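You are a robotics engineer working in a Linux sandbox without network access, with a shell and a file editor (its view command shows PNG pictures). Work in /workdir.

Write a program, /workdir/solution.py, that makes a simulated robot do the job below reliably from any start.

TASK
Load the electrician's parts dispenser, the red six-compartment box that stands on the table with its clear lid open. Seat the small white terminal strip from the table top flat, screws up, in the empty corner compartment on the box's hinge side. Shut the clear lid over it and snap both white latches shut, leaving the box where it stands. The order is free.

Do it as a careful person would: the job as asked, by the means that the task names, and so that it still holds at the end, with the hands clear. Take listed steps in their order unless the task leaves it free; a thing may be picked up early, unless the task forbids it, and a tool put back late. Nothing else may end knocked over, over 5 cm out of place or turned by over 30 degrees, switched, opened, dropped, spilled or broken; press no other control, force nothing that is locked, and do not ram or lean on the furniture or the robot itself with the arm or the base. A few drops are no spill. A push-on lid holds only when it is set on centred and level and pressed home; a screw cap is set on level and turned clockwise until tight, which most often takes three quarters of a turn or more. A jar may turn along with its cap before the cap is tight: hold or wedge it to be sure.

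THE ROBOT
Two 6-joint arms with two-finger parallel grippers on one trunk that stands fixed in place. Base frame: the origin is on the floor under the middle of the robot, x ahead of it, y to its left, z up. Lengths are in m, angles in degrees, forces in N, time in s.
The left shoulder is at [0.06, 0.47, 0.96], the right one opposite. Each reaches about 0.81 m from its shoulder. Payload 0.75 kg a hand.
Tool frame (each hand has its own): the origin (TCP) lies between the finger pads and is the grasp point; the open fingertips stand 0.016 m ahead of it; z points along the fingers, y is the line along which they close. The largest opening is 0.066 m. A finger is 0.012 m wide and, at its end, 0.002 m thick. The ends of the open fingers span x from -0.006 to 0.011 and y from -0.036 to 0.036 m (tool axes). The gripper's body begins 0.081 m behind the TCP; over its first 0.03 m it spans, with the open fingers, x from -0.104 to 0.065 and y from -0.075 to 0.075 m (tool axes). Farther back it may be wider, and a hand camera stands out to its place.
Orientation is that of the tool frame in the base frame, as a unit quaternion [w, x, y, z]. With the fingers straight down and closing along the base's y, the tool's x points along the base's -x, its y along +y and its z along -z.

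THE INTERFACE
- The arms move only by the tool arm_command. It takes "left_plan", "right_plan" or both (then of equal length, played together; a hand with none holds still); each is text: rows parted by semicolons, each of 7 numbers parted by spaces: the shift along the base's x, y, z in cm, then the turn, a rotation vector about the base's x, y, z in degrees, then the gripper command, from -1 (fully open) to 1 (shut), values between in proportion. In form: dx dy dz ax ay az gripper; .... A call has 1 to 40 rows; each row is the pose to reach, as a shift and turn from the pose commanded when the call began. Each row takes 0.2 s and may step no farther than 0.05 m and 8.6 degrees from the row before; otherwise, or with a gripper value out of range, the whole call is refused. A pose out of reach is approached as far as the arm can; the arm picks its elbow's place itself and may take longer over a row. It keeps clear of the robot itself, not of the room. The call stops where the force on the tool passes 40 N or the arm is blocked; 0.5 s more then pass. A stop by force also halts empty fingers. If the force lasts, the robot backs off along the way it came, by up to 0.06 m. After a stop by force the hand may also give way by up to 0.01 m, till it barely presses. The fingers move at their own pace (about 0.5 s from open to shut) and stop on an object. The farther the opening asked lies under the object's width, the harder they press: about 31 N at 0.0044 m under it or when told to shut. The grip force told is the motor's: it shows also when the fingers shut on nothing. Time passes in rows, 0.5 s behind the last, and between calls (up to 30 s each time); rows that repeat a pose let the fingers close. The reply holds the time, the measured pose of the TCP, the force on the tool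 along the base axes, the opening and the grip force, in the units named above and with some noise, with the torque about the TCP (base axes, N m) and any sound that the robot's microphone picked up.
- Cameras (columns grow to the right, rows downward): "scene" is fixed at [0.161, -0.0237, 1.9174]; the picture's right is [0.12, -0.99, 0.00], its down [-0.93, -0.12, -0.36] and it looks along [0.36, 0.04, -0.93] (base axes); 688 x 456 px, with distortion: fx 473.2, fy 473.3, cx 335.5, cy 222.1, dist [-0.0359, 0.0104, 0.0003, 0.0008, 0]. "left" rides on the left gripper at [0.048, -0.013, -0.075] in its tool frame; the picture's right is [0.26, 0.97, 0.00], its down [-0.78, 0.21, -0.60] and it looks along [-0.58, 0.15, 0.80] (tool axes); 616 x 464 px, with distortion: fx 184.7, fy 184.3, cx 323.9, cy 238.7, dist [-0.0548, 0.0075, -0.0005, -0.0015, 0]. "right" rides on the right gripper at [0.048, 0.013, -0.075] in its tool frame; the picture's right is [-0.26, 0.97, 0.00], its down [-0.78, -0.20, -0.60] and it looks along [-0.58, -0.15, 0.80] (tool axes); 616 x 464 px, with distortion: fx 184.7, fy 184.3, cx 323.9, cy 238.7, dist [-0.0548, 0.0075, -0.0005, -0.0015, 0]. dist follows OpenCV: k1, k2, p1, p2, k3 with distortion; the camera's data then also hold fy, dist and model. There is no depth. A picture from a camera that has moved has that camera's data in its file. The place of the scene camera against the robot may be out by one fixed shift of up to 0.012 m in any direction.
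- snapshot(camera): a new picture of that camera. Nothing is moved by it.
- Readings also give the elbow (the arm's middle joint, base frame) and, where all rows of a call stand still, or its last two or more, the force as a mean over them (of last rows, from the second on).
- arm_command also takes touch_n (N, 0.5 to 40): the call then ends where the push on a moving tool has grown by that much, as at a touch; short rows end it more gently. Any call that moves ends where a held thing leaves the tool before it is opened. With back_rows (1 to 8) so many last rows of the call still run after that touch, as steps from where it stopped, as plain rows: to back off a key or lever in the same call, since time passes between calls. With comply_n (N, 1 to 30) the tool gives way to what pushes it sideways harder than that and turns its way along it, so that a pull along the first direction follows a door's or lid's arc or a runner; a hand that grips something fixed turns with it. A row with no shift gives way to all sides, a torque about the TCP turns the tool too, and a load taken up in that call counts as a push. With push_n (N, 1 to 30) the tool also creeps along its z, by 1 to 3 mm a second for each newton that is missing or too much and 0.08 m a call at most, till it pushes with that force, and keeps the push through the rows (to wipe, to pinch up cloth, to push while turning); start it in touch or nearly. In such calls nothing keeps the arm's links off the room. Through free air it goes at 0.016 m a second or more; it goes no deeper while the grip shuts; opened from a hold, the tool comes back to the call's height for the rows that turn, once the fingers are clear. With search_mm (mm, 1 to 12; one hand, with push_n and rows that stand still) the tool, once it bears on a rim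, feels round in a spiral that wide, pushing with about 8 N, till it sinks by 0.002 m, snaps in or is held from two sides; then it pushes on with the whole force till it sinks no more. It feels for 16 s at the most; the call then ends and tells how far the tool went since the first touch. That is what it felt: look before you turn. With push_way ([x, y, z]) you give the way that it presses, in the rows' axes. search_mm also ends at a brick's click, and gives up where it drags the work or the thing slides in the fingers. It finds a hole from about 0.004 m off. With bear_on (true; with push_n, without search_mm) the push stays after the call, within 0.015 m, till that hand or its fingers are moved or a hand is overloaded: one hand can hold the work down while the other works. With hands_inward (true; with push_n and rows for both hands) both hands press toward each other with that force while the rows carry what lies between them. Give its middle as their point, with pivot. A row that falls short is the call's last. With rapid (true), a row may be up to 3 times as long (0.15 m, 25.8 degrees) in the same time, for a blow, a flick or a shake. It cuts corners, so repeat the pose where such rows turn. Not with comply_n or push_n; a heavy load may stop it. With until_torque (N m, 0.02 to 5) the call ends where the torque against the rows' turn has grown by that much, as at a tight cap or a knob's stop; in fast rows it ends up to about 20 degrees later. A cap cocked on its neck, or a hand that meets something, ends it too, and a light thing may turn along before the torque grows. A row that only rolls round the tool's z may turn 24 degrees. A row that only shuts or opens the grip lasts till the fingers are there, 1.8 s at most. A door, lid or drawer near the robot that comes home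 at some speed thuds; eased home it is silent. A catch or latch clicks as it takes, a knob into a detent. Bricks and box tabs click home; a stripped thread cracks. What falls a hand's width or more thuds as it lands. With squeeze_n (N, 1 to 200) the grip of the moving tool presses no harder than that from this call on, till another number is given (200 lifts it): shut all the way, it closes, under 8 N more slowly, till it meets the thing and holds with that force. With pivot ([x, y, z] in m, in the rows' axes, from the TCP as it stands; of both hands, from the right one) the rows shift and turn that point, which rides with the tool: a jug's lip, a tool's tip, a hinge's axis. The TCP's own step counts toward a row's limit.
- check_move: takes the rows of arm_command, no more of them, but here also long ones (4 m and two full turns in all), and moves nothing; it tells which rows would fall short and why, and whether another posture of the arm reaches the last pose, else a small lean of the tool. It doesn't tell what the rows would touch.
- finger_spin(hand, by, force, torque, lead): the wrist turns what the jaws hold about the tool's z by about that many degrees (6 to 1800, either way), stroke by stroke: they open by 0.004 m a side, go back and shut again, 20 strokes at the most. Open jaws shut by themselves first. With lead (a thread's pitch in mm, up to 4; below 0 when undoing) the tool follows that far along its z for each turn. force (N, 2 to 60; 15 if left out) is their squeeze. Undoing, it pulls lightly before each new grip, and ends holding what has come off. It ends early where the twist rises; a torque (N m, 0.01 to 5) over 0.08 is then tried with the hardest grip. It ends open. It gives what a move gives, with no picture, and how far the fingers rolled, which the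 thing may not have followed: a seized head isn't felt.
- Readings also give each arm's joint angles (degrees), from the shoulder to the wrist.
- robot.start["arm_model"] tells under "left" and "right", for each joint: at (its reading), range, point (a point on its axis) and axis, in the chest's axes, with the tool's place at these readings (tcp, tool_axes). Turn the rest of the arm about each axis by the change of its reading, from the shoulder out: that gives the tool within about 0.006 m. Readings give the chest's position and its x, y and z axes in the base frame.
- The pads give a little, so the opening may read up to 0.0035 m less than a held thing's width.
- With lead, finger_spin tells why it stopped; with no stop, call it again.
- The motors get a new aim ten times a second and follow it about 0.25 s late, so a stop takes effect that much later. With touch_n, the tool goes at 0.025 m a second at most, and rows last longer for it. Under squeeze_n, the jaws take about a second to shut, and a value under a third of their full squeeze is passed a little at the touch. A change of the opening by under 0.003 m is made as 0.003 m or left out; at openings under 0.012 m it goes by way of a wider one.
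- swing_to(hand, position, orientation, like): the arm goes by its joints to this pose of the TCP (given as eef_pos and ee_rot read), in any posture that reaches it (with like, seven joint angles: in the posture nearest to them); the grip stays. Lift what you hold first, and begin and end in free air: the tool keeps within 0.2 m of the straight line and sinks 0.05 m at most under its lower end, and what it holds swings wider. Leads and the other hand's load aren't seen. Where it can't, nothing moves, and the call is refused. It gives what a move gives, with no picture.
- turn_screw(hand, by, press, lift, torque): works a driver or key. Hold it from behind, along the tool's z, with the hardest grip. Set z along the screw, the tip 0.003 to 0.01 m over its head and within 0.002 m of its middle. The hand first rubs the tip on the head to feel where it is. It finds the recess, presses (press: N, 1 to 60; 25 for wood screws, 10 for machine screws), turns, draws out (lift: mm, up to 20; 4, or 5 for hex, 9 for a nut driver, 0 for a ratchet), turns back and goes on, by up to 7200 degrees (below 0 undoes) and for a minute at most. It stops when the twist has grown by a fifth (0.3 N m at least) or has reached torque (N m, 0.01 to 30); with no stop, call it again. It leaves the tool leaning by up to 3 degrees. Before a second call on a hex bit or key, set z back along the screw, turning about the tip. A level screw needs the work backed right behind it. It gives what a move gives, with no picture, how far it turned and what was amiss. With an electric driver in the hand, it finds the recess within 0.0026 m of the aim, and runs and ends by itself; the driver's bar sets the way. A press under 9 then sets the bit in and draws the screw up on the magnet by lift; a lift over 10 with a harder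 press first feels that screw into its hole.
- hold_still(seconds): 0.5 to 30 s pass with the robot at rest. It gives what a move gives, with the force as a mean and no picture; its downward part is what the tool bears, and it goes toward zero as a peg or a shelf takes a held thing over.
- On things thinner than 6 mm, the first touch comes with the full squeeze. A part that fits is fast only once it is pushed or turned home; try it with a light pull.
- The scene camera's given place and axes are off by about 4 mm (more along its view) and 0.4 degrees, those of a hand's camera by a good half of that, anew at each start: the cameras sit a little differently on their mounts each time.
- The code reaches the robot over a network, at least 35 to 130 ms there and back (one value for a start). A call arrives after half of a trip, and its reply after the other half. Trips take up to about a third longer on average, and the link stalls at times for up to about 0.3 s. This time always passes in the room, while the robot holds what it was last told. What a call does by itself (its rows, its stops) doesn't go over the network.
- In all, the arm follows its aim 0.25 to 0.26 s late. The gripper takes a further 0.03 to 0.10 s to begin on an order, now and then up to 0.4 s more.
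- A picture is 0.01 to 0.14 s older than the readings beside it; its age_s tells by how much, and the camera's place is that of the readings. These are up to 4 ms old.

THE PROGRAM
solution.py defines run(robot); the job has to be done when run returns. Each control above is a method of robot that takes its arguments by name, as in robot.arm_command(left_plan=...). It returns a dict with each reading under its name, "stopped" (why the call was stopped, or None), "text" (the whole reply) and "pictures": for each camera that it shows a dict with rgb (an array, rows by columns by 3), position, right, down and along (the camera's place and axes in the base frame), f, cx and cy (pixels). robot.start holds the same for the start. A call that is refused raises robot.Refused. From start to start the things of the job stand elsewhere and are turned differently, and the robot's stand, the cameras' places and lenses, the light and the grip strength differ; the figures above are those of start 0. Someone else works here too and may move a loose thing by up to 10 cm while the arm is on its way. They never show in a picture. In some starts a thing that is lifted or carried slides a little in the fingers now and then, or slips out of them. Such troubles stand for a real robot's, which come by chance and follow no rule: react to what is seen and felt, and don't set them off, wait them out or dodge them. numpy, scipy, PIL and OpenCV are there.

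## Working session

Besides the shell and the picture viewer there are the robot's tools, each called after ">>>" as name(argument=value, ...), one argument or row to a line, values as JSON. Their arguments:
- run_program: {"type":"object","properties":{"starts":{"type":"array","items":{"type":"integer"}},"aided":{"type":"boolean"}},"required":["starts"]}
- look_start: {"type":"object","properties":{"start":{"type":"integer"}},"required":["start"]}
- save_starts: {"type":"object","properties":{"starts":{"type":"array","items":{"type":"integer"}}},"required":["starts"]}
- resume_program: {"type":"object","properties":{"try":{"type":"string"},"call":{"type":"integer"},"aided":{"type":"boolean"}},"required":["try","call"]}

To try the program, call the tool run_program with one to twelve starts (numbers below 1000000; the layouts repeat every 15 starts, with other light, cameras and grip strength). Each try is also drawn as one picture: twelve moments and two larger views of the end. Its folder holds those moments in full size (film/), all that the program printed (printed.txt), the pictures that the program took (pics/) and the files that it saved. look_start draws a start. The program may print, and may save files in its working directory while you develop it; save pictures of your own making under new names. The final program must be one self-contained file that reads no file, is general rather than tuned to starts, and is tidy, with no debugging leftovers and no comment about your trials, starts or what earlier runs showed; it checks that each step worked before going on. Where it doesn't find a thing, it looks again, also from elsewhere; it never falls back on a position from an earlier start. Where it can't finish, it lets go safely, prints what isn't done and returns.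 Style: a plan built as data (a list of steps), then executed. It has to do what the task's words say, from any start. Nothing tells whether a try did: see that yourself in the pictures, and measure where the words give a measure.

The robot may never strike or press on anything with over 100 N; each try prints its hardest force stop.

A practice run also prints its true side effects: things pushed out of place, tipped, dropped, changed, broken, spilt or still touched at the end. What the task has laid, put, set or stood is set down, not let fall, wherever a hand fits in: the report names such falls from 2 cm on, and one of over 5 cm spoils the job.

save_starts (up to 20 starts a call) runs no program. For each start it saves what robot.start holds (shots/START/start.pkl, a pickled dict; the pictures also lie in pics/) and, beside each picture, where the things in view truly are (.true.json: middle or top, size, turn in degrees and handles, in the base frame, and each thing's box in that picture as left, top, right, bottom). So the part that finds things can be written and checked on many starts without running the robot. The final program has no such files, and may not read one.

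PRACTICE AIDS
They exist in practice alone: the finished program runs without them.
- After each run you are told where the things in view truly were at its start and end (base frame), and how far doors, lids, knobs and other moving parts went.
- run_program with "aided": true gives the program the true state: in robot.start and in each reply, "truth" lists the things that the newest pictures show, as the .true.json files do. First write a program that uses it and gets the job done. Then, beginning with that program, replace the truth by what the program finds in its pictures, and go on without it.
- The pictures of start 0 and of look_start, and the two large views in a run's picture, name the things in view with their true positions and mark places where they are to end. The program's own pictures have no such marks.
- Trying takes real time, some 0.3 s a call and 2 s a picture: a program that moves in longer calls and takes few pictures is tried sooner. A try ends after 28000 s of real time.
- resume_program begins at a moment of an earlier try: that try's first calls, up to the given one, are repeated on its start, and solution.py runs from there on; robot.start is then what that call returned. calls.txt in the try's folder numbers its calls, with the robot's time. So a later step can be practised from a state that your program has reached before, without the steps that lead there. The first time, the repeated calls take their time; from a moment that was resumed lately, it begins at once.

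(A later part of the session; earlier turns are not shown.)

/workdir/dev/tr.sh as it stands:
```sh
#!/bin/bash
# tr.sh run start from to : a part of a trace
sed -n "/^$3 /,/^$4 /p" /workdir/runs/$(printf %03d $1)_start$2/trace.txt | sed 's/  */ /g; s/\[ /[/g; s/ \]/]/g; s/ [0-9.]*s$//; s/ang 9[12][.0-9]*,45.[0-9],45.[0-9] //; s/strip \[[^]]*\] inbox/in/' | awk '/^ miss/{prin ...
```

```bash
cd /workdir; export W=200; echo "--- 2"; dev/tr.sh 21 2 124 133 | grep -v '^$' | cut -c1-200; grep -A1 '^141 ' runs/021_start2/trace.txt | cut -c1-150; echo "--- 3"; dev/tr.sh 21 3 52 58 | head -14; echo "--- 6";  dev/tr.sh 21 6 26 33
```

```text
--- 2
124 snap_latch>follow l 180.3 [0.4614 0.019 0.9354] w 0.0494 2.6 Fz 10.9 | box [0.533 0.073 0.927] [3.2 0. 0.9] ang -0.0,45.6,19.9 in [35. -73. -30.] y-29.0 t3 miss [-2. -1.9 5.5 -0.1 -0.4 -1.1] q [46
125 snap_latch>follow l 181.3 [0.4625 0.0189 0.9366] w 0.0473 2.8 Fz 14.2 | box [0.532 0.073 0.927] [3.2 0. 0.5] ang -0.0,45.7,14.8 in [36. -72. -30.] y-29.0 t3 miss [-2.7 -1.9 5.4 -0.2 -0.6 -0.9] q [
126 snap_latch>follow l 182.4 [0.4636 0.0192 0.9381] w 0.0444 4.0 Fz 17.9 | box [0.532 0.073 0.927] [3.2 0. 0.9] ang -0.0,45.7,7.8 in [35. -73. -30.] y-29.0 t3 miss [-3. -1.6 5.9 -0.1 -0.7 -0.9] q [45
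127 snap_latch>follow l 183.4 [0.4642 0.0192 0.9385] w 0.0435 12.1 Fz 20.7 | box [0.532 0.074 0.927] [3.3 0. 0.9] ang -0.0,45.7,6.3 in [35. -73. -30.] y-29.0 t3 miss [-3.1 -1.6 5.8 -0. -0.8 -1.] q [45
128 snap_latch>follow l 184.4 [0.4644 0.0193 0.9386] w 0.043 18.2 Fz 28.0 | box [0.532 0.074 0.927] [3.3 0. 0.9] ang -0.0,45.7,5.6 in [35. -73. -30.] y-30.0 t3 miss [-3.4 -1.5 5.8 0. -0.5 -1.] q [45. 
129 snap_latch>follow l 185.8 [0.4641 0.0187 0.9391] w 0.0398 2.2 Fz 0.1 stopped in row 2 (left hand): the force on the tool passed its limit at 40 N (the readings are from after the stop); the comman
>>>> Could not snap the right latch: the left arm was stopped: stopped in row 2 (left hand): the force on the tool passed its limit at 40 N (the readings are from after the stop); the commanded pose i
130 withdraw>follow l 187.9 [0.4533 0.0461 0.9991] w 0.0336 0.0 Fz -0.9 | box [0.534 0.074 0.927] [3.2 0. 0.] ang -0.0,45.7,0.0 in [35. -73. -30.] y-30.0 t3 miss [-1. 0.7 -4. 0.5 0.6 -0.1] q [44. 31. 
131 withdraw>park>travel>swing l 189.6 [0.2531 0.285 1.1687] w 0.0336 0.1 Fz 9.5 
132 withdraw>park>travel>swing l 191.4 [0.233 0.269 1.168] w 0.0336 0.0 Fz 6.9 
133 withdraw>park>travel>swing l 193.0 [0.2981 0.1931 1.2019] w 0.0336 0.1 Fz -19.2 
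--- 3

--- 6

26 stage_strip>take>follow r 43.2 [0.3761 -0.0433 0.9504] w 0.04 0.1 Fz 4.1 | box [0.536 0.123 0.929] [0. 5.9 0.] in [-133. -172. -56.] y119.0 t0 miss [-0.5 1.1 -1.4 -0.2 -0.1 0.1] q [51. 34. 61. 6. 8
 track_strip (([28.8,-18.5,-2.2,1.8,1.6,-0.2]),np.int64(12),'inbox',([-133.,-162.5,-62.7]))
28 stage_strip>take>follow r 45.4 [0.4063 -0.0599 0.9241] w 0.04 0.1 Fz 7.0 | box [0.536 0.123 0.929] [0. 5.9 0.] in [-79. -206. -50.] y118.0 t0 miss [1.1 0.8 -0.6 0.1 -0. 0.] q [46. 36. 62. 9. 78. -7
 track_strip (([49.6,-32.5,0.2,-0.6,1.2,-0.2]),np.int64(12),'inbox',([-85.1,-197.3,-60.6]))
30 stage_strip>take>follow r 47.4 [0.4525 -0.0863 0.9114] w 0.0397 0.0 Fz 2.8 | box [0.536 0.123 0.929] [0. 5.9 0.] in [-60. -214. -47.] y118.0 t1 miss [-0.7 3.1 11.2 0.7 -1. 0.5] q [41. 41. 57. 10. 8
 track_strip (([20.1,-5.9,0.3,-0.4,0.4,-0.1]),np.int64(12),'inbox',([-65.4,-204.1,-59.1]))
32 stage_strip>take>grip r 49.6 [0.4551 -0.0881 0.9119] w 0.0 24.0 Fz 7.5 | box [0.536 0.123 0.929] [0. 5.9 0.] in [-63. -220. -49.] y116.0 t0
>>>> Could not lay the strip ready: the strip is not in the fingers.
33 withdraw>follow r 51.8 [0.4626 -0.1025 0.9779] w 0.0 24.3 Fz -8.8 | box [0.536 0.123 0.929] [0. 5.9 0.] in [-64. -221. -49.] y116.0 t0
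```

```bash
cd /workdir; export W=230; echo "--- 7"; dev/tr.sh 21 7 56 88 | grep -v track_ ; echo "--- 8"; grep -E "seatings|staging_move|>>>>|track_strip" runs/021_start8/trace.txt | sed 's/  */ /g' | cut -c1-130
```

```text
--- 7

--- 8
 track_strip None 1.7s
 track_strip None 1.9s
 seatings [(-32,31.0),(-30,31.0)] 0.1s
 staging_move ('right',90,40,([0.4136,-0.0286,0.8832]),-25) 0.7s
 track_strip (([0.1,1.1,3.8,-3.5,-4.,4.5]),np.int64(12),'inbox',([20.1,-167.1,-29.6])) 2.2s
 staging_move ('right',90,45,([0.4386,-0.0529,0.8869]),-24) 0.2s
 track_strip (([1.,0.1,-1.7,1.6,0.5,-0.4]),np.int64(12),'inbox',([21.4,-166.9,-31.1])) 2.0s
 track_strip (([-3.,1.3,1.3,-0.1,-1.7,-0.3]),np.int64(12),'inbox',([18.4,-165.5,-30.5])) 0.3s
 track_strip (([-1.5,0.8,1.2,-0.2,-0.3,-0.]),np.int64(12),'inbox',([16.8,-164.6,-29.6])) 0.3s
 track_strip (([-0.,6.4,0.4,0.8,-0.3,-6.3]),np.int64(12),'inbox',([16.8,-158.2,-29.3])) 0.3s
 track_strip (([7.4,-3.6,1.3,2.5,-3.7,0.8]),np.int64(12),'inbox',([-85.7,-180.9,-43.3])) 2.2s
 track_strip (([8.,23.4,-21.,-4.3,-3.,-1.3]),np.int64(11),'inbox',([-73.1,-158.6,-62.6])) 2.5s
>>>> Could not pick up the strip: the strip lies awkwardly for the left hand.
 track_strip None 1.5s
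 track_strip None 1.5s
 seatings [(-32,31.0),(-30,31.0)] 0.0s
 track_strip (([7.8,25.8,-1.3,-3.7,2.3,4.3]),np.int64(9),'inbox',([-76.2,-159.6,-56.3])) 2.2s
 track_strip (([-3.4,-4.6,2.7,3.3,2.8,-0.5]),np.int64(12),'inbox',([-80.6,-163.5,-54.5])) 2.2s
>>>> Could not pick up the strip: the strip cannot be taken this way.
 track_strip None 1.9s
 track_strip None 1.9s
 seatings [(-32,31.0),(-30,31.0)] 0.1s
 track_strip (([7.6,24.4,-2.9,-4.1,4.2,4.3]),np.int64(12),'inbox',([-75.3,-160.,-57.8])) 2.6s
 track_strip (([-10.1,1.7,-5.,-0.9,1.6,0.4]),np.int64(11),'inbox',([-84.2,-158.3,-64.9])) 2.2s
>>>> Could not pick up the strip: the strip cannot be taken this way.
>>>> Not done: pick up the strip, carry the strip, seat the strip, shut the lid, snap the right latch, snap the left latch, take t
```

```bash
cd /workdir; ls; ls src dev runs | head -150; wc -l src/*
```

```text
crop.py
dev
mont.py
pics
runs
shots
solution.py
src
start0
summ.py
dev:
an1.py
an10.py
an11.py
an12.py
an13.py
an2.py
an3.py
an4.py
an5.py
an6.py
an7.py
an8.py
an9.py
base.py
boxfit.py
build.sh
ctl.py
e1.py
e10.py
e11.py
e2.py
e3.py
e4.py
e5.py
e6.py
e7.py
e8.py
e9.py
fing.py
lay.py
mk.sh
mkset.py
pics.py
pm.py
sum.py
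t1.py
t10.py
t11.py
t12.py
t13.py
t14.py
t15.py
t16.py
t17.py
t18.py
t19.py
t2.py
t20.py
t3.py
t4.py
t5.py
t6.py
t7.py
t8.py
t9.py
tr.sh
tv.py
vis.py
wrap.py

runs:
002_start0
003_start0
004_start0
005_start0
006_start0
007_start0
008_start0
009_start0
010_start0
011_start0
012_start0
013_start0
016_start1
017_start1
018_start1
019_start1
019_start2
020_start2
020_start3
020_start4
020_start5
021_start2
021_start3
021_start6
021_start7
021_start8

src:
p1_head.py
p2_vision.py
p3_arm.py
p4_grasp.py
p5_job.py
  130 src/p1_head.py
  350 src/p2_vision.py
  162 src/p3_arm.py
  132 src/p4_grasp.py
  332 src/p5_job.py
 1106 total
```

```bash
cd /workdir; cat src/p1_head.py src/p2_vision.py
```

```text
"""Load the parts dispenser: seat the terminal strip, shut the lid and snap both latches.

The scene camera tells roughly where things are. Every contact is then aimed with a hand
camera, from the posture in which it is made, because the arms' readings are only approximate.
Lengths are in m, angles in degrees, forces in N.
"""
import itertools
from collections import namedtuple

import cv2
import numpy as np
from scipy.ndimage import gaussian_filter, map_coordinates
from scipy.optimize import least_squares
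from scipy.spatial.transform import Rotation

# The box. Origin in the middle of the rim, x toward the hinge, z up.
BOX_X, BOX_Y, BOX_HEIGHT = .07, .1, .04
WALL, DIVIDER, DIVIDER_Y = .0027, .0013, .0326
CELL_X, CELL_Y, CELL_HALF, FLOOR = .0343, .0656, .032, -.038
HINGE, LID_LENGTH, LID_TOP = np.array([.071, 0, .0015]), .145, .005
LATCH_X, LATCH_Y, LATCH_Z = -.0705, .062, -.018
PLATE_RADIUS, PLATE_LIP = .027, .007

# The strip. Origin in the middle of its screw heads, x along it, z up.
STRIP_LENGTH, STRIP_WIDTH, STRIP_HEIGHT = .06, .018, .015
PITCH = .01
SCREWS = PITCH * np.array([[i - 2.5, j - .5, 0] for i in range(6) for j in range(2)])

# The gripper, in the tool frame.
FULL_OPENING = .066
TIP = np.array([.0024, 0, .016])
TIP_CORNER = np.array([-.0022, 0, .016])

UP = np.array([0., 0., 1.])


class Trouble(Exception):
    """A step did not work; it may be tried again."""


# ---------------------------------------------------------------- geometry

def norm(v):
    return float(np.linalg.norm(v))


def unit(v):
    return np.asarray(v, float) / norm(v)


def turn(vector):
    return Rotation.from_rotvec(np.radians(vector)).as_matrix()


def turn_of(R):
    return np.degrees(Rotation.from_matrix(R).as_rotvec())


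def about(axis, angle):
    """Rotation about the x, y or z axis."""
    i, j = {'x': (1, 2), 'y': (2, 0), 'z': (0, 1)}[axis]
    R = np.eye(3)
    R[i, i] = R[j, j] = np.cos(np.radians(angle))
    R[j, i] = np.sin(np.radians(angle))
    R[i, j] = -R[j, i]
    return R


def heading(v):
    return float(np.degrees(np.arctan2(v[1], v[0])))


def wrap(angle):
    return (angle + 180) % 360 - 180


def angle_between(a, b):
    return float(np.degrees(np.arccos(np.clip(unit(a) @ unit(b), -1, 1))))


def corner(a, b, c):
    """The angle of a triangle between its sides a and b."""
    return float(np.degrees(np.arccos(np.clip((a * a + b * b - c * c) / (2 * a * b), -1, 1))))


def leaning(azimuth, tilt):
    """Tool orientation with the fingertips leaning toward an azimuth and the camera ahead."""
    return about('z', azimuth) @ about('y', -tilt) @ about('x', 180)


class Pose:
    def __init__(self, p=(0, 0, 0), R=np.eye(3)):
        self.p, self.R = np.array(p, float), R

    def __matmul__(self, other):
        if isinstance(other, Pose):
            return Pose(self @ other.p, self.R @ other.R)
        return self.p + np.asarray(other, float) @ self.R.T

    def inverse(self):
        return Pose(-self.p @ self.R, self.R.T)

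    def shifted(self, shift):
        return Pose(self.p + shift, self.R)

    def backed(self, distance):
        return self.shifted(-distance * self.R[:, 2])

    def nudged(self, change):
        return Pose(self.p + change[:3], turn(change[3:]) @ self.R)

    def change_to(self, other):
        return np.r_[other.p - self.p, turn_of(other.R @ self.R.T)]

    def steps_to(self, other, step, turn_step):
        change = self.change_to(other)
        count = int(max(norm(change[:3]) / step, norm(change[3:]) / turn_step)) + 1
        return [self.nudged(change * k / count) for k in range(1, count + 1)]


def route(corners, step):
    """Poses in short steps along straight ways through some poses."""
    return corners[:1] + [pose for a, b in zip(corners, corners[1:]) for pose in a.steps_to(b, step, 5)]


def tool_at(point, R, part=TIP):
    """The tool pose that brings a part of the gripper to a point."""
    return Pose(point - R @ part, R)


# ---------------------------------------------------------------- pictures

Fit = namedtuple('Fit', 'pose agreeing missing')


class View:
    """A picture, balanced for brightness and colour cast, with its camera."""

    def __init__(self, picture):
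        rgb = np.asarray(picture['rgb'], np.float32)
        light = rgb.mean(2)
        grey = (np.ptp(rgb, axis=2) < .4 * light) & (light > np.percentile(light, 55))
        self.rgb = rgb * (165 / np.median(rgb[grey], axis=0))
        self.red, self.green, self.blue = (self.rgb[..., k].copy() for k in range(3))
        self.size = np.array(light.shape[::-1])
        axes = np.array([picture['right'], picture['down'], picture['along']], float).T
        left, _, right = np.linalg.svd(axes)
        self.camera = Pose(picture['position'], left @ right)
        self.focal = np.array([picture['f'], picture.get('fy', picture['f'])], float)
        self.centre = np.array([picture['cx'], picture['cy']], float)
        self.distortion = np.array(picture.get('dist', np.zeros(5)), float)

    def project(self, points):
        local = self.camera.inverse() @ points
        x, y = (np.clip(local[..., k] / np.maximum(local[..., 2], 1e-3), -3, 3) for k in (0, 1))
        k1, k2, p1, p2, k3 = self.distortion
        r = x * x + y * y
        scale = 1 + r * (k1 + r * (k2 + r * k3))
        return self.centre + self.focal * np.stack(
            [x * scale + 2 * p1 * x * y + p2 * (r + 2 * x * x),
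             y * scale + 2 * p2 * x * y + p1 * (r + 2 * y * y)], -1)

    def rays(self, pixels):
        ideal = (np.asarray(pixels, float).reshape(-1, 1, 2) - self.centre) / self.focal
        flat = cv2.undistortPoints(ideal, np.eye(3), self.distortion).reshape(-1, 2)
        return np.c_[flat, np.ones(len(flat))] @ self.camera.R.T

    def shows(self, pixels):
        return ((pixels > 4) & (pixels < self.size - 5)).all(-1)

    def at(self, image, points):
        return sample(image, self.project(points))

    def on_finger(self, pixels):
        red = sample(self.red, pixels)
        return (red < 90) & (red - sample(self.green, pixels) < 12)

    def normals(self, points, along, outward):
        """Pixels of edge points, and the edges' outward normals in the picture."""
        pixels = self.project(points)
        normals = (self.project(points + along * 1e-3) - pixels) @ [[0, -1], [1, 0]]
        normals /= np.linalg.norm(normals, axis=1, keepdims=True) + 1e-9
        side = ((self.project(points + outward * 1e-3) - pixels) * normals).sum(1)
        return pixels, normals * np.sign(side)[:, None]


def sample(image, pixels):
    return map_coordinates(image, [pixels[..., 1], pixels[..., 0]], order=1, mode='nearest')


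def peak_offsets(profiles, index):
    """Where each profile's peak lies between its samples."""
    rows, index = np.arange(len(index)), np.clip(index, 1, profiles.shape[1] - 2)
    a, b, c = (profiles[rows, index + k] for k in (-1, 0, 1))
    return index + np.clip((a - c) / (2 * (a - 2 * b + c) - 1e-9), -1, 1)


def solve_pose(pose, residuals, noise, prior, spread):
    """One robust Gauss-Newton step toward small residuals, held near a prior pose."""
    steps = np.repeat([1e-4, .05], 3)
    start = residuals(pose)
    slopes = np.stack([(residuals(pose.nudged(e * steps)) - start) / (e @ steps) for e in np.eye(6)], 1)
    pull, offset, change = np.diag(np.asarray(spread, float) ** -2), prior.change_to(pose), np.zeros(6)
    for _ in range(6):
        weights = 1 / (noise ** 2 + (start + slopes @ change) ** 2) / 4
        change = -np.linalg.solve(slopes.T @ (slopes * weights[:, None]) + pull,
                                  slopes.T @ (weights * start) + pull @ offset)
    return pose.nudged(change)


# ---------------------------------------------------------------- the hand camera's mount

def finger_outline():
    """Points on the outline of the open fingers, the edges' directions and ways out of the finger."""
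    edges, half = [], FULL_OPENING / 2
    for s in (-1, 1):
        edges += [([x, s * half, TIP[2]], [1, 0, 0], [0, 0, 1]) for x in np.linspace(0, .005, 6)]
        for start, along, outward in (([-.0022, s * half, TIP[2]], [-.366, s * .102, -1], [-1, 0, 0]),
                                      ([.007, s * (half + .0042), TIP[2]], [.21, s * .4, -1], [1, 0, 0])):
            edges += [(start + d * np.array(along), along, outward) for d in np.linspace(.003, .022, 10)]
    return (np.array(column, float) for column in zip(*edges))


def measure_mount(view, tool):
    """How far the camera sits from its given place (tool frame), told by the open fingers; or None."""
    points, along, _ = finger_outline()
    inside = np.c_[np.full(len(points), TIP[0]), np.sign(points[:, 1]) * .034, np.full(len(points), .004)]
    points, light = tool @ points, view.rgb.mean(2)
    pixels, normals = view.normals(points, along @ tool.R.T, points - tool @ inside)
    across, deep = np.arange(-.008, .0081, .001), np.arange(-.014, .0141, .002)
    shifts = np.array(list(itertools.product(across, across, deep))) @ view.camera.R.T
    trials = view.project(points - shifts[:, None])
    contrast = sample(light, trials + 2.5 * normals) - sample(light, trials - 2.5 * normals)
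    shift = shifts[np.clip(contrast, -20, 60).sum(1).argmax()]
    for reach in (3, 2, 2):
        pixels, span = view.project(points - shift), np.arange(-reach - 1.5, reach + 1.51, .25)
        profiles = sample(light, pixels[:, None] + normals[:, None] * span[:, None])
        rises = gaussian_filter(profiles[:, 8:] - profiles[:, :-8], (0, 2))
        found = pixels + normals * (span[4] + .25 * peak_offsets(rises, rises.argmax(1)))[:, None]
        clear = rises.max(1) > 8
        if clear.sum() < 35:
            return None
        fit = least_squares(lambda mm: ((view.project(points - mm / 1e3) - found) * normals).sum(1)[clear],
                            shift * 1e3, loss='cauchy', f_scale=.4)
        shift = fit.x / 1e3
    return shift @ tool.R if (abs(fit.fun) < .5).sum() >= 42 else None


# ---------------------------------------------------------------- finding the box

RIM, FOOT, INNER = range(3)


def box_edges():
    """Points on the box's edges, with their outward normals and kinds."""
    edges = []

    def add(start, end, normal, kind):
        count = int(norm(np.subtract(end, start)) / .003) + 1
        edges.extend((point, normal, kind) for point in np.linspace(start, end, count))

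    x, y = BOX_X - .007, BOX_Y - .007
    add([BOX_X, -.038, 0], [BOX_X, .038, 0], [1, 0, 0], RIM)
    add([-BOX_X, -y, 0], [-BOX_X, y, 0], [-1, 0, 0], RIM)
    for s in (-1, 1):
        add([BOX_X, s * .082, 0], [BOX_X, s * y, 0], [1, 0, 0], RIM)
        add([-x, s * BOX_Y, 0], [x, s * BOX_Y, 0], [0, s, 0], RIM)
        foot_x, foot_y = s * (BOX_X - .0008), s * (BOX_Y - .0008)
        add([foot_x, -y, -BOX_HEIGHT], [foot_x, y, -BOX_HEIGHT], [s, 0, 0], FOOT)
        add([-x, foot_y, -BOX_HEIGHT], [x, foot_y, -BOX_HEIGHT], [0, s, 0], FOOT)
        for a, b in ((-y, -DIVIDER_Y - .005), (-DIVIDER_Y + .005, DIVIDER_Y - .005), (DIVIDER_Y + .005, y)):
            add([s * DIVIDER, a, -.0005], [s * DIVIDER, b, -.0005], [s, 0, 0], INNER)
            add([s * (BOX_X - WALL), a, 0], [s * (BOX_X - WALL), b, 0], [-s, 0, 0], INNER)
        for a, b in ((-x, -.005), (.005, x)):
            for line in (s * DIVIDER - DIVIDER_Y, s * DIVIDER + DIVIDER_Y):
                add([a, line, -.0005], [b, line, -.0005], [0, s, 0], INNER)
            add([a, s * (BOX_Y - WALL), 0], [b, s * (BOX_Y - WALL), 0], [0, -s, 0], INNER)
    return [np.array(column, float) for column in zip(*edges)]


BOX_EDGES = box_edges()


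def visible_edges(view, box):
    """The edge points that stand out against something else as seen from this camera."""
    points, outward, kinds = BOX_EDGES
    sight = box.inverse() @ view.camera.p - points
    facing = (sight * outward).sum(1) / np.linalg.norm(sight, axis=1)
    pixels, normals = view.normals(box @ points, np.cross(UP, outward) @ box.R.T, outward @ box.R.T)
    keep = np.where(kinds == FOOT, facing > .03, facing < 0) & view.shows(pixels)
    keep &= (box @ points - view.camera.p) @ view.camera.R[:, 2] > .02
    return points[keep], kinds[keep], pixels[keep], normals[keep]


def match_edges(view, kinds, pixels, normals, reach):
    """Seek, across each edge, the place where the red falls off."""
    span = np.arange(-reach - 2, reach + 2.01, .5)
    across = pixels[:, None] + normals[:, None] * span[:, None]
    red, green = sample(view.red, across), sample(view.green, across)
    excess = red - green
    redness = excess / (red + green + 10)
    inside, outside, fall = redness[:, 1:-7], redness[:, 8:], excess[:, 3:-5] - excess[:, 5:-3]
    outline = (outside < .55 * inside) & (outside < .2) & (green[:, 8:] > 45)
    merit = fall * (inside > .12) * np.where(kinds[:, None] == INNER, outside > .08, outline)
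    best = (np.minimum(merit, 30 + .1 * merit) * (1 - .3 * abs(span[4:-4]) / reach)).argmax(1)
    found = pixels + normals * (span[4] + .5 * peak_offsets(fall, best))[:, None]
    return found, merit[np.arange(len(best)), best] > 5


def refine_box(view, guess, reaches):
    """The box pose that fits the picture's edges; how many edge points agree, and how many are missing."""
    box = guess
    for reach in reaches:
        points, kinds, pixels, normals = visible_edges(view, box)
        found, good = match_edges(view, kinds, pixels, normals, reach)
        if good.sum() < 20:
            return Fit(guess, 0, len(good))

        def residuals(pose):
            return ((view.project(pose @ points[good]) - found[good]) * normals[good]).sum(1)

        box = solve_pose(box, residuals, .25 * reach, guess, [.03] * 3 + [6] * 3)
    agree = good & (abs(((view.project(box @ points) - found) * normals).sum(1)) < 1)
    return Fit(box, agree.sum(), (~agree & ~view.on_finger(pixels)).sum())


def best_box(fits, needed):
    fits = [fit for fit in fits if fit.agreeing >= max(needed, fit.missing)]
    return max(fits, key=lambda fit: fit.agreeing - fit.missing / 2).pose if fits else None


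def track_box(view, guess):
    """The box near where it is expected, or None."""
    _, _, pixels, normals = visible_edges(view, guess)
    if len(pixels) < 40:
        return None
    down, right = np.gradient(gaussian_filter(np.clip(view.red - view.green, 0, 110), 2))
    shifts = np.array(list(itertools.product(np.arange(-60., 61, 3), repeat=2)))
    trials = pixels + shifts[:, None]
    scores = -(sample(right, trials) * normals[:, 0] + sample(down, trials) * normals[:, 1]).sum(1)
    guesses = [guess]
    for _ in range(4):
        shift = shifts[scores.argmax()]
        scores[np.linalg.norm(shifts - shift, axis=1) < 10] = -np.inf
        expected, seen = view.rays([pixels.mean(0), pixels.mean(0) + shift])
        swivel = turn(unit(np.cross(expected, seen) + 1e-12) * angle_between(expected, seen))
        guesses.append(Pose(view.camera.p, swivel) @ guess.shifted(-view.camera.p))
    fits = [refine_box(view, pose, (14, 10, 7, 5, 3, 3, 2, 2)) for pose in guesses]
    return best_box(fits + [refine_box(view, guess, (5, 3, 2, 2))], 45)


def hinge_side_merit(view, box):
    """High where the red hinge lugs lie on the +x side and the white latches on the -x side."""
    ys = [s * LATCH_Y + d for s in (-1, 1) for d in (-.008, 0, .008)]
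    lugs = view.at(view.red - view.green, box @ [[BOX_X + .004, y, 0] for y in ys]).mean()
    plates = max(view.at(view.blue, box @ [latch_point(y, angle, -.004) for y in ys]).mean()
                 for angle in (0, 20, 45))
    return lugs + plates


def search_box(view):
    """The box anywhere in a picture taken from above, or None."""
    excess = view.red - view.green - np.maximum(view.green - view.blue, 0)
    mask = (gaussian_filter(excess, 1) > 6 + .07 * (view.red + view.green)).astype(np.uint8)
    mask = cv2.morphologyEx(mask, cv2.MORPH_CLOSE, np.ones((7, 7)))
    blobs = cv2.findContours(mask, cv2.RETR_EXTERNAL, cv2.CHAIN_APPROX_SIMPLE)[0]
    fits = []
    for blob in sorted(blobs, key=cv2.contourArea)[-4:]:
        rays = view.rays(cv2.convexHull(blob))
        if cv2.contourArea(blob) < 600 or rays[:, 2].max() > -.1:
            continue
        middle, sides, angle = cv2.minAreaRect((rays[:, :2] / -rays[:, 2:]).astype(np.float32))
        yaw = angle + (90 if sides[0] > sides[1] else 0)
        for length, flip in itertools.product((1, 1.05, 1.1), (0, 180)):
            drop = 2 * BOX_Y * length / max(sides)
            guess = Pose(view.camera.p + drop * np.r_[middle, -1], about('z', yaw + flip))
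            fits.append(refine_box(view, guess, (9, 7, 5, 4, 3, 2, 2)))
    box = best_box(fits, 120)
    if box is None:
        return None
    box = max((box, box @ Pose(R=about('z', 180))), key=lambda pose: hinge_side_merit(view, pose))
    tilted = [box @ Pose(R=turn([x, y, 0])) for x, y in ((0, 0), (8, 0), (-8, 0), (0, 12), (0, -12))]
    return best_box([refine_box(view, pose, (3, 2, 2, 2)) for pose in tilted], 120)


def latch_point(y, angle, inward):
    """A point on the top of a latch's plate, in the box frame."""
    return np.array([LATCH_X, y, LATCH_Z]) + about('y', -angle) @ [inward, 0, PLATE_RADIUS]


# ---------------------------------------------------------------- finding the strip

GRID = .0015


def spots(image):
    """What stands out at the scale of a screw, in a top view."""
    return cv2.GaussianBlur(image, (0, 0), .0016 / GRID) - cv2.GaussianBlur(image, (0, 0), .004 / GRID)


def screw_pattern():
    x, y = np.meshgrid(np.arange(-22, 23) * GRID, np.arange(-8, 9) * GRID)
    pattern = spots(sum(np.exp(-((x - a) / .0035) ** 2 - ((y - b) / .0042) ** 2) for a, b, _ in SCREWS))
    return (pattern / norm(pattern)).astype(np.float32)


def brass(view):
    """An image in which the screw heads stand out from near by."""
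    red, green, blue = np.moveaxis(cv2.GaussianBlur(view.rgb, (0, 0), .8), 2, 0)
    return np.log((np.minimum(red, green) + 25) / (blue + 25))


def towers(view):
    """An image in which the white screw towers stand out from afar."""
    return np.log(view.red + view.green + 30) + np.clip(brass(view), 0, .4)


def match_strip(view, image, plane, reach, heights=(0,), yaws=range(0, 180, 5)):
    """Scores and poses of the pattern of screws in an image, on or near a plane; the best first."""
    half, pattern, matches = int((reach + .035) / GRID), screw_pattern(), []
    span = np.arange(-half, half + 1) * GRID
    for height in heights:
        pixels = view.project(plane @ np.stack(np.meshgrid(span, span, [height]), -1)[:, :, 0])
        top = cv2.remap(image, pixels.astype(np.float32), None, cv2.INTER_LINEAR)
        top = (np.tanh(10 * spots(top)) * view.shows(pixels)).astype(np.float32)
        for yaw in yaws:
            turned = cv2.warpAffine(top, cv2.getRotationMatrix2D((half, half), yaw, 1), top.shape)
            energy = (cv2.blur(turned * turned, pattern.shape[::-1]) + .01) * pattern.size
            _, score, _, (i, j) = cv2.minMaxLoc(cv2.filter2D(turned, -1, pattern) / np.sqrt(energy))
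            matches.append((score, plane @ Pose(R=about('z', yaw)) @ Pose([span[i], span[j], height])))
    return sorted(matches, key=lambda match: -match[0])


def standing_out(view, image, strip):
    """How far an image stands out at each screw against the ring around it."""
    around = np.array([about('z', angle)[:, 0] for angle in range(0, 360, 30)])
    near, far = (view.at(image, strip @ (SCREWS[:, None] + radius * around)).mean(1) for radius in (.001, .0045))
    return near - far


def refine_strip(view, image, guess):
    """The strip pose that fits the screw heads, and which of them agree with it."""
    strip, span = guess, np.arange(-.004, .0041, .0004)
    patch = np.array([[x, y, 0] for x in span for y in span if np.hypot(x, y) < .0041])
    for noise in (.8, .4, .2, .1, .1):
        points = strip @ (SCREWS[:, None] + patch)
        values = view.at(image, points)
        low, high = np.percentile(values, 20, axis=1), values.max(1)
        weights = np.maximum(values - (.6 * low + .4 * high)[:, None], 1e-6)
        found = view.project((points * weights[..., None]).sum(1) / weights.sum(1)[:, None])
        good = (high - low > max(.04, .15 * np.percentile(high - low, 70))) & view.shows(found)
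        if good.sum() < 6:
            return guess, good & False

        def residuals(pose):
            return (view.project(pose @ SCREWS[good]) - found[good]).ravel()

        strip = solve_pose(strip, residuals, noise, guess, [.02] * 3 + [6] * 3)
    return strip, good & (np.linalg.norm(view.project(strip @ SCREWS) - found, axis=1) < 1)


def track_strip(view, guess, reach, yaws=range(0, 180, 5), dark=False):
    """The strip, screws up, near where a hand camera expects it; or None."""
    heads, white = brass(view), towers(view)
    if dark:
        heads = white = heads + np.log(cv2.GaussianBlur(view.green, (0, 0), 1) + 20)

    def evidence(pose):
        contrasts = (standing_out(view, image, pose) for image in (heads, white))
        return sum(np.clip(c / max(.6 * np.median(c), .02), 0, 1).sum() for c in contrasts)

    matches = match_strip(view, white, guess, reach, np.arange(-.024, .025, .008), yaws)
    fits = [refine_strip(view, heads, pose) for pose in [guess] + [pose for _, pose in matches[:4]]]
    strip, _ = max(fits, key=lambda fit: evidence(fit[0]) + fit[1].sum())
    strip = max((strip @ Pose([k * PITCH, 0, 0]) for k in (0, -1, 1, -2, 2)), key=evidence)
    strip, agreeing = refine_strip(view, heads, strip)
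    if agreeing.sum() < 8:
        return None
    return strip if strip.R[:, 0] @ guess.R[:, 0] > 0 else strip @ Pose(R=about('z', 180))
```

```bash
cd /workdir; cat src/p3_arm.py src/p4_grasp.py
```

```text
# ---------------------------------------------------------------- the arms

UPPER_ARM, FOREARM, HAND, ELBOW_OFFSET = .3059, .3, .1997, 11.31
JOINT_RANGE = np.array([[-170, -100, 2, -174.5, 6, -174.5], [170, 68, 160, 174.5, 125, 174.5]])
SPARE_A_DEGREE = .0015
FOLDED = [-15, 85, 0, 110]
STIFFNESS = np.array([4, 4, 4, 1, 1.5, 1])  # N m a degree
DEAD_BAND = np.array([.05, .12, .12, .1, .12, .2])


class Arm:
    """An arm with its gripper and camera. Its soft joints are aimed ahead of their goals."""

    def __init__(self, robot, side):
        self.robot, self.side = robot, side
        self.mirror = np.array([-1, 1, 1, -1, 1, -1]) if side == 'left' else np.ones(6)
        self.shoulder = np.array([.06, -.47 * self.mirror[0], .96])
        self.heard = ''
        self.read(robot.start)
        self.home, self.opening = self.pose, FULL_OPENING
        self.aim, self.load, self.trim = self.joints(self.pose), np.zeros(6), np.zeros((2, 6))
        self.camera = self.pose.inverse() @ View(robot.start['pictures'][side]).camera
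        self.mount = np.zeros(3)

    def read(self, reply):
        rotation = Rotation.from_quat(np.roll(reply[self.side + '_ee_rot'], -1))
        self.pose = Pose(reply[self.side + '_eef_pos'], rotation.as_matrix())
        self.width = reply[self.side + '_gripper_width']
        self.heard += str(reply.get('heard') or '')

    def place(self, joints):
        """The tool pose at these joint angles."""
        base, shoulder, elbow, roll, bend, spin = joints * self.mirror
        upper = about('z', base) @ about('y', shoulder + ELBOW_OFFSET)
        fore = about('z', base) @ about('y', shoulder + elbow)
        R = fore @ about('z', roll) @ about('y', bend) @ about('z', spin)
        return Pose(self.shoulder + UPPER_ARM * upper[:, 2] + FOREARM * fore[:, 2] + HAND * R[:, 2], R)

    def joints(self, pose):
        """The joint angles for a tool pose, with the elbow up."""
        wrist = pose @ (-HAND * UP) - self.shoulder
        base, slope, span = heading(wrist), angle_between(wrist, UP), norm(wrist)
        upper = slope - corner(UPPER_ARM, span, FOREARM)
        fore = slope + corner(FOREARM, span, UPPER_ARM)
        R = (about('z', base) @ about('y', fore)).T @ pose.R
        return self.mirror * [base, upper - ELBOW_OFFSET, fore - upper + ELBOW_OFFSET,
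                              heading(R[:, 2]), angle_between(R[:, 2], UP), heading([-R[2, 0], R[2, 1]])]

    def slack(self, pose):
        """How much farther the arm could stretch."""
        return UPPER_ARM + FOREARM - .001 - norm(pose @ (-HAND * UP) - self.shoulder)

    def spare(self, poses):
        """The reach that is left over as the arm goes through poses; below 0 if it cannot."""
        slack = min(map(self.slack, poses))
        if slack < -.005:
            return slack
        joints = np.array([self.joints(pose) for pose in poses])
        if (abs(np.diff(joints, axis=0)) > 120).any():
            return -1.
        return min(slack, SPARE_A_DEGREE * np.minimum(joints - JOINT_RANGE[0], JOINT_RANGE[1] - joints).min())

    def lead(self, joints, way):
        """How far each joint's aim has to lie from its goal, for sag and for friction."""
        radius = norm((self.place(joints).p - self.shoulder)[:2])
        sag = np.array([0, -.3 - 1.85 * radius, -.55, 0, 0, 0])
        friction = np.array([.18, .35 + 1.3 * radius, .45, .17, .3, .3])
        return sag + way * friction + (way < 0) * self.trim[0] + (way > 0) * self.trim[1]

    def pressing(self, joints, force):
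        """The further change of aim that makes the tool press down with a force."""
        heights = np.array([self.place(joints + change).p[2] for change in .01 * np.eye(6)])
        return -force * (heights - self.place(joints).p[2]) / np.radians(.01) / STIFFNESS

    def follow(self, path, opening=None, step=.02, press=0, rest=0, free=True):
        """Go through poses. With free, nothing is touched, so what is missed trims the lead."""
        poses = route([self.pose, *path], step)
        if self.spare(poses) < -.005:
            raise Trouble('a pose is out of reach')
        self.opening = self.opening if opening is None else opening
        aim, passed, way = self.aim - self.load, self.joints(self.pose), np.zeros(6)
        self.load, rows = self.pressing(passed, press), [self.place(self.aim)]
        for goal in map(self.joints, poses[1:]):
            moves = abs(goal - passed) > DEAD_BAND
            way, passed = np.where(moves, np.sign(goal - passed), way), np.where(moves, goal, passed)
            aim = np.clip(np.where(way != 0, goal + self.lead(goal, way), aim), *JOINT_RANGE)
            rows += rows[-1].steps_to(self.place(aim + self.load), step + .012, 8)
        self.play(rows + rows[-1:] * rest)
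        if free:
            miss = .6 * np.clip(goal - self.joints(self.pose), -.6, .6)
            self.trim = np.clip(self.trim + miss * [way < 0, way > 0], -1, 1)

    def play(self, rows):
        """Send rows of poses; the first is the pose that is commanded now."""
        grip = 1 - 2 * self.opening / FULL_OPENING
        for first in range(0, len(rows) - 1, 40):
            start, *part = rows[first:first + 41]
            changes = (start.change_to(row) * [100, 100, 100, 1, 1, 1] for row in part)
            plan = ';'.join(' '.join(f'{value:.3f}' for value in (*change, grip)) for change in changes)
            reply = self.robot.arm_command(**{self.side + '_plan': plan})
            self.read(reply)
            if reply['stopped']:
                joints = self.joints(self.pose)
                self.aim, self.load = joints + self.lead(joints, np.zeros(6)), np.zeros(6)
                raise Trouble(f'the {self.side} arm was stopped: {reply["stopped"]}')
            self.aim = self.joints(part[-1])

    def grip(self, opening):
        self.opening = opening
        self.play([self.place(self.aim)] * 5)

    def swing(self, joints):
        aim = joints + self.lead(joints, np.zeros(6))
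        pose = self.place(aim)
        reply = self.robot.swing_to(hand=self.side, position=pose.p.tolist(), like=np.insert(aim, 2, 0).tolist(),
                                    orientation=np.roll(Rotation.from_matrix(pose.R).as_quat(), 1).tolist())
        self.read(reply)
        self.aim, self.load = aim, np.zeros(6)
        if reply['stopped']:
            raise Trouble(f'the {self.side} arm was stopped: {reply["stopped"]}')

    def folded(self, pose):
        joints = self.joints(pose)
        return np.array([joints[0], *FOLDED, joints[5]])

    def travel(self, pose):
        """Go to a far pose by way of the folded posture, high and near the robot."""
        if self.spare([pose]) < 0:
            raise Trouble('a pose is out of reach')
        for joints in (self.folded(self.pose), self.folded(pose), self.joints(pose)):
            if abs(joints - self.joints(self.pose)).max() > 5:
                self.swing(joints)

    def park(self):
        if norm(self.pose.p - self.home.p) > .03:
            self.travel(self.home)

    def lower(self, poses):
        """Go down through poses till something stops the hand."""
        for pose in poses:
            self.follow([pose], free=False)
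            if self.pose.p[2] - pose.p[2] > .005:
                return

    def look(self):
        view = View(self.robot.snapshot(camera=self.side)['pictures'][self.side])
        self.pose = view.camera @ self.camera.inverse()
        view.camera = view.camera.shifted(self.pose.R @ self.mount)
        return view

    def calibrate(self):
        """Measure how the camera sits, turning the hand till the open fingers show against something light."""
        for bend, spin in ((0, 0), (30, 0), (15, 70), (15, -70), (50, 0), (30, 140), (30, -140)):
            if bend:
                self.swing(self.folded(self.home) * [1, 1, 1, 1, 1, 0] + [0, 0, 0, 0, -bend, spin])
            change = measure_mount(self.look(), self.pose)
            if change is not None:
                self.mount = self.mount + change
                return
        raise Trouble(f'the {self.side} camera does not show the fingers clearly')


# ---------------------------------------------------------------- choosing grasps

HOVER, GRASP_HEIGHT, GRASP_AHEAD, NOSE_UP = .1, .004, .018, 11
GRASP_OPENING, AMPLE, ENTRY = .04, .02, .014
STRIP_MIDDLE = np.array([0, 0, -STRIP_HEIGHT / 2])
STRIP_CORNERS = np.array(list(itertools.product((-.03, 0, .03), (-.009, .009), (-STRIP_HEIGHT, 0))))
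BOX_BLOCKS = np.array([[[-BOX_X, -BOX_Y, -.05], [.075, BOX_Y, 0]],
                       [[-.098, -.076, -.03], [-BOX_X, .076, .006]],
                       [[.066, -BOX_Y, 0], [.08, BOX_Y, LID_LENGTH]]])


def gripper_hull(opening):
    """Points on the fingers, their rail and the cameras, in the tool frame."""
    points = []
    for s in (-1, 1):
        for depth in np.arange(0, .076, .015):
            y = s * (opening / 2 + min(.003 + .4 * depth, .027))
            points += [[TIP[0] + k * min(.0046 + .35 * depth, .028), y, TIP[2] - depth] for k in (-1, 1)]
        points += itertools.product((-.018, .018), (s * .05, s * .075), (-.075, -.098))
        points += [[x, s * .021, z] for x, z in ((.066, -.082), (.05, -.066), (-.05, -.095),
                                                 (-.08, -.096), (-.104, -.102), (-.107, -.13))]
    return np.array(points)


def clearance(box, poses, points):
    """How near to the box and its open lid some points come as they ride through poses."""
    local = box.inverse() @ np.concatenate([pose @ points for pose in poses])
    outside = np.maximum(np.maximum(BOX_BLOCKS[:, :1] - local, local - BOX_BLOCKS[:, 1:]), 0)
    return np.linalg.norm(outside, axis=2).min()


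class Grasp:
    """A way to hold the strip: across its width (side 0 or 180) or end to end (side 90 or 270)."""

    def __init__(self, arm, side, tilt, ahead=0.):
        self.arm, self.side, self.tilt = arm, side, tilt
        self.opening, self.width = (FULL_OPENING, STRIP_LENGTH) if side % 180 else (GRASP_OPENING, STRIP_WIDTH)
        height = GRASP_HEIGHT - STRIP_HEIGHT + .0046 * abs(np.sin(np.radians(tilt)))
        self.tool = Pose(R=about('z', side)) @ tool_at([ahead, 0, height], leaning(0, tilt))
        self.hull = gripper_hull(self.opening)

    def margin(self, box, strip):
        """The reach and room to spare as the hand comes to the strip and leaves it."""
        poses = [(strip @ self.tool).backed(k * HOVER) for k in (0, .3, .6, 1)]
        spare = self.arm.spare(poses)
        if spare < 0:
            return spare
        low, high = self.arm.joints(poses[-1]), self.arm.folded(poses[-1])
        poses += [self.arm.place(low + k * (high - low)) for k in (.12, .24, .36)]
        return min(spare, clearance(box, poses, self.hull) - .003, AMPLE)

    def carrying_margin(self, box, way):
        """The reach and room to spare as the hand takes the strip along a way."""
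        strips = route(way, .02)
        tools = [strip @ self.tool for strip in strips]
        return min(self.arm.spare(tools), clearance(box, tools, self.hull) - .003,
                   clearance(box, strips, STRIP_CORNERS) - .002)


def over_cell(arm, box, point, middle, azimuth):
    """The steepest tool pose, clear of the lid, that brings the strip's middle to a point of the box."""
    hull = gripper_hull(STRIP_WIDTH)
    for tilt in np.arange(31, 50, .25):
        tool = tool_at(point, leaning(azimuth, tilt), middle)
        if (tool @ hull)[:, 0].max() < HINGE[0] - .004 and arm.slack(box @ tool) > .003:
            return box @ tool
    return None


def carrying_way(start, above):
    """Tool poses from a grasp to over the cell, so high that even a dangling strip clears the box."""
    end = above.backed(.066)
    return [start.backed(.035), start.backed((start.p[2] - end.p[2]) / start.R[2, 2]), end]


def seatings(arm, box, cell):
    """The best azimuths for the strip across the cell, each with its tilt and its tool pose above."""
    middle, found = Grasp(arm, 0, 36 - NOSE_UP, GRASP_AHEAD).tool.inverse() @ STRIP_MIDDLE, []
    for azimuth in range(-50, -29, 2):
        low, high = (over_cell(arm, box, cell + height * UP, middle, azimuth) for height in (-.02, ENTRY))
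        if low and high and arm.spare([high.backed(.066), high, low]) > .0025:
            tilt = angle_between(low.R[:, 2], -box.R[:, 2])
            found.append((tilt + .04 * (azimuth + 40) ** 2, azimuth, tilt, high))
    return [seating[1:] for seating in sorted(found) if seating[0] < min(found)[0] + 2.5]


def seating_grasp(arm, box, strip, options):
    """The best grasp with which the strip can go straight into the cell: merit, grasp and azimuth."""
    best = 0, None, None
    for (azimuth, tilt, above), side, change in itertools.product(options, (0, 180), (0, 3, -3, 6)):
        grasp = Grasp(arm, side, tilt - NOSE_UP + change, GRASP_AHEAD)
        tool = strip @ grasp.tool
        merit = grasp.margin(box, strip) * (1 - .03 * abs(change))
        if merit > best[0] and abs(wrap(heading(tool.R[:, 0]) - heading(above.R[:, 0]))) < 75:
            lifting = grasp.carrying_margin(box, [strip, strip.shifted(-HOVER * tool.R[:, 2])])
            if lifting > .004 and arm.spare(route(carrying_way(tool, above), .03)) > 0:
                best = merit, grasp, azimuth
    return best


def staging_places(arm, box, height, options):
    """Poses on the table close beside the box from which the strip can go into the cell, with merits."""
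    for x, y, offset in itertools.product((-.07, -.095, -.12), (-.16, -.185, -.21, -.23), (-30, -18, 18, 30)):
        point = np.r_[(box @ [x, y, -BOX_HEIGHT])[:2], height]
        place = Pose(point, about('z', heading(point - arm.shoulder) + offset))
        merit = seating_grasp(arm, box, place, options)[0]
        if merit > .006:
            yield merit - .03 * np.hypot(x, y), place


def staging_move(grasps, box, strip, places):
    """One of these grasps, and a way just over the table, that take the strip to one of these places."""
    moves = []
    for grasp, margin in [(grasp, grasp.margin(box, strip)) for grasp in grasps]:
        for (merit, place), flip in itertools.product(places if margin > 0 else [], (0, 180)):
            end = Pose(place.p, about('z', heading(place.R[:, 0]) + flip - heading(strip.R[:, 0])) @ strip.R)
            spare = min(grasp.arm.spare([end @ grasp.tool]), AMPLE)
            if spare > .003:
                awkward = .0002 * abs(grasp.tilt) + .015 * (grasp.width > STRIP_WIDTH)
                moves.append((merit + 2 * margin + spare - awkward, grasp, end))
    for lift in (.016, .075):
        found = []
        for merit, grasp, end in sorted(moves, key=lambda move: -move[0])[:100]:
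            way = [strip, strip.shifted(lift * UP), end.shifted(lift * UP), end]
            margin = min(grasp.margin(box, end), grasp.carrying_margin(box, way))
            if margin > .002:
                found.append((merit + 2 * margin, grasp, way))
        if found:
            return max(found, key=lambda move: move[0])[1:]
    raise Trouble('no way was found to take the strip to the box')
```

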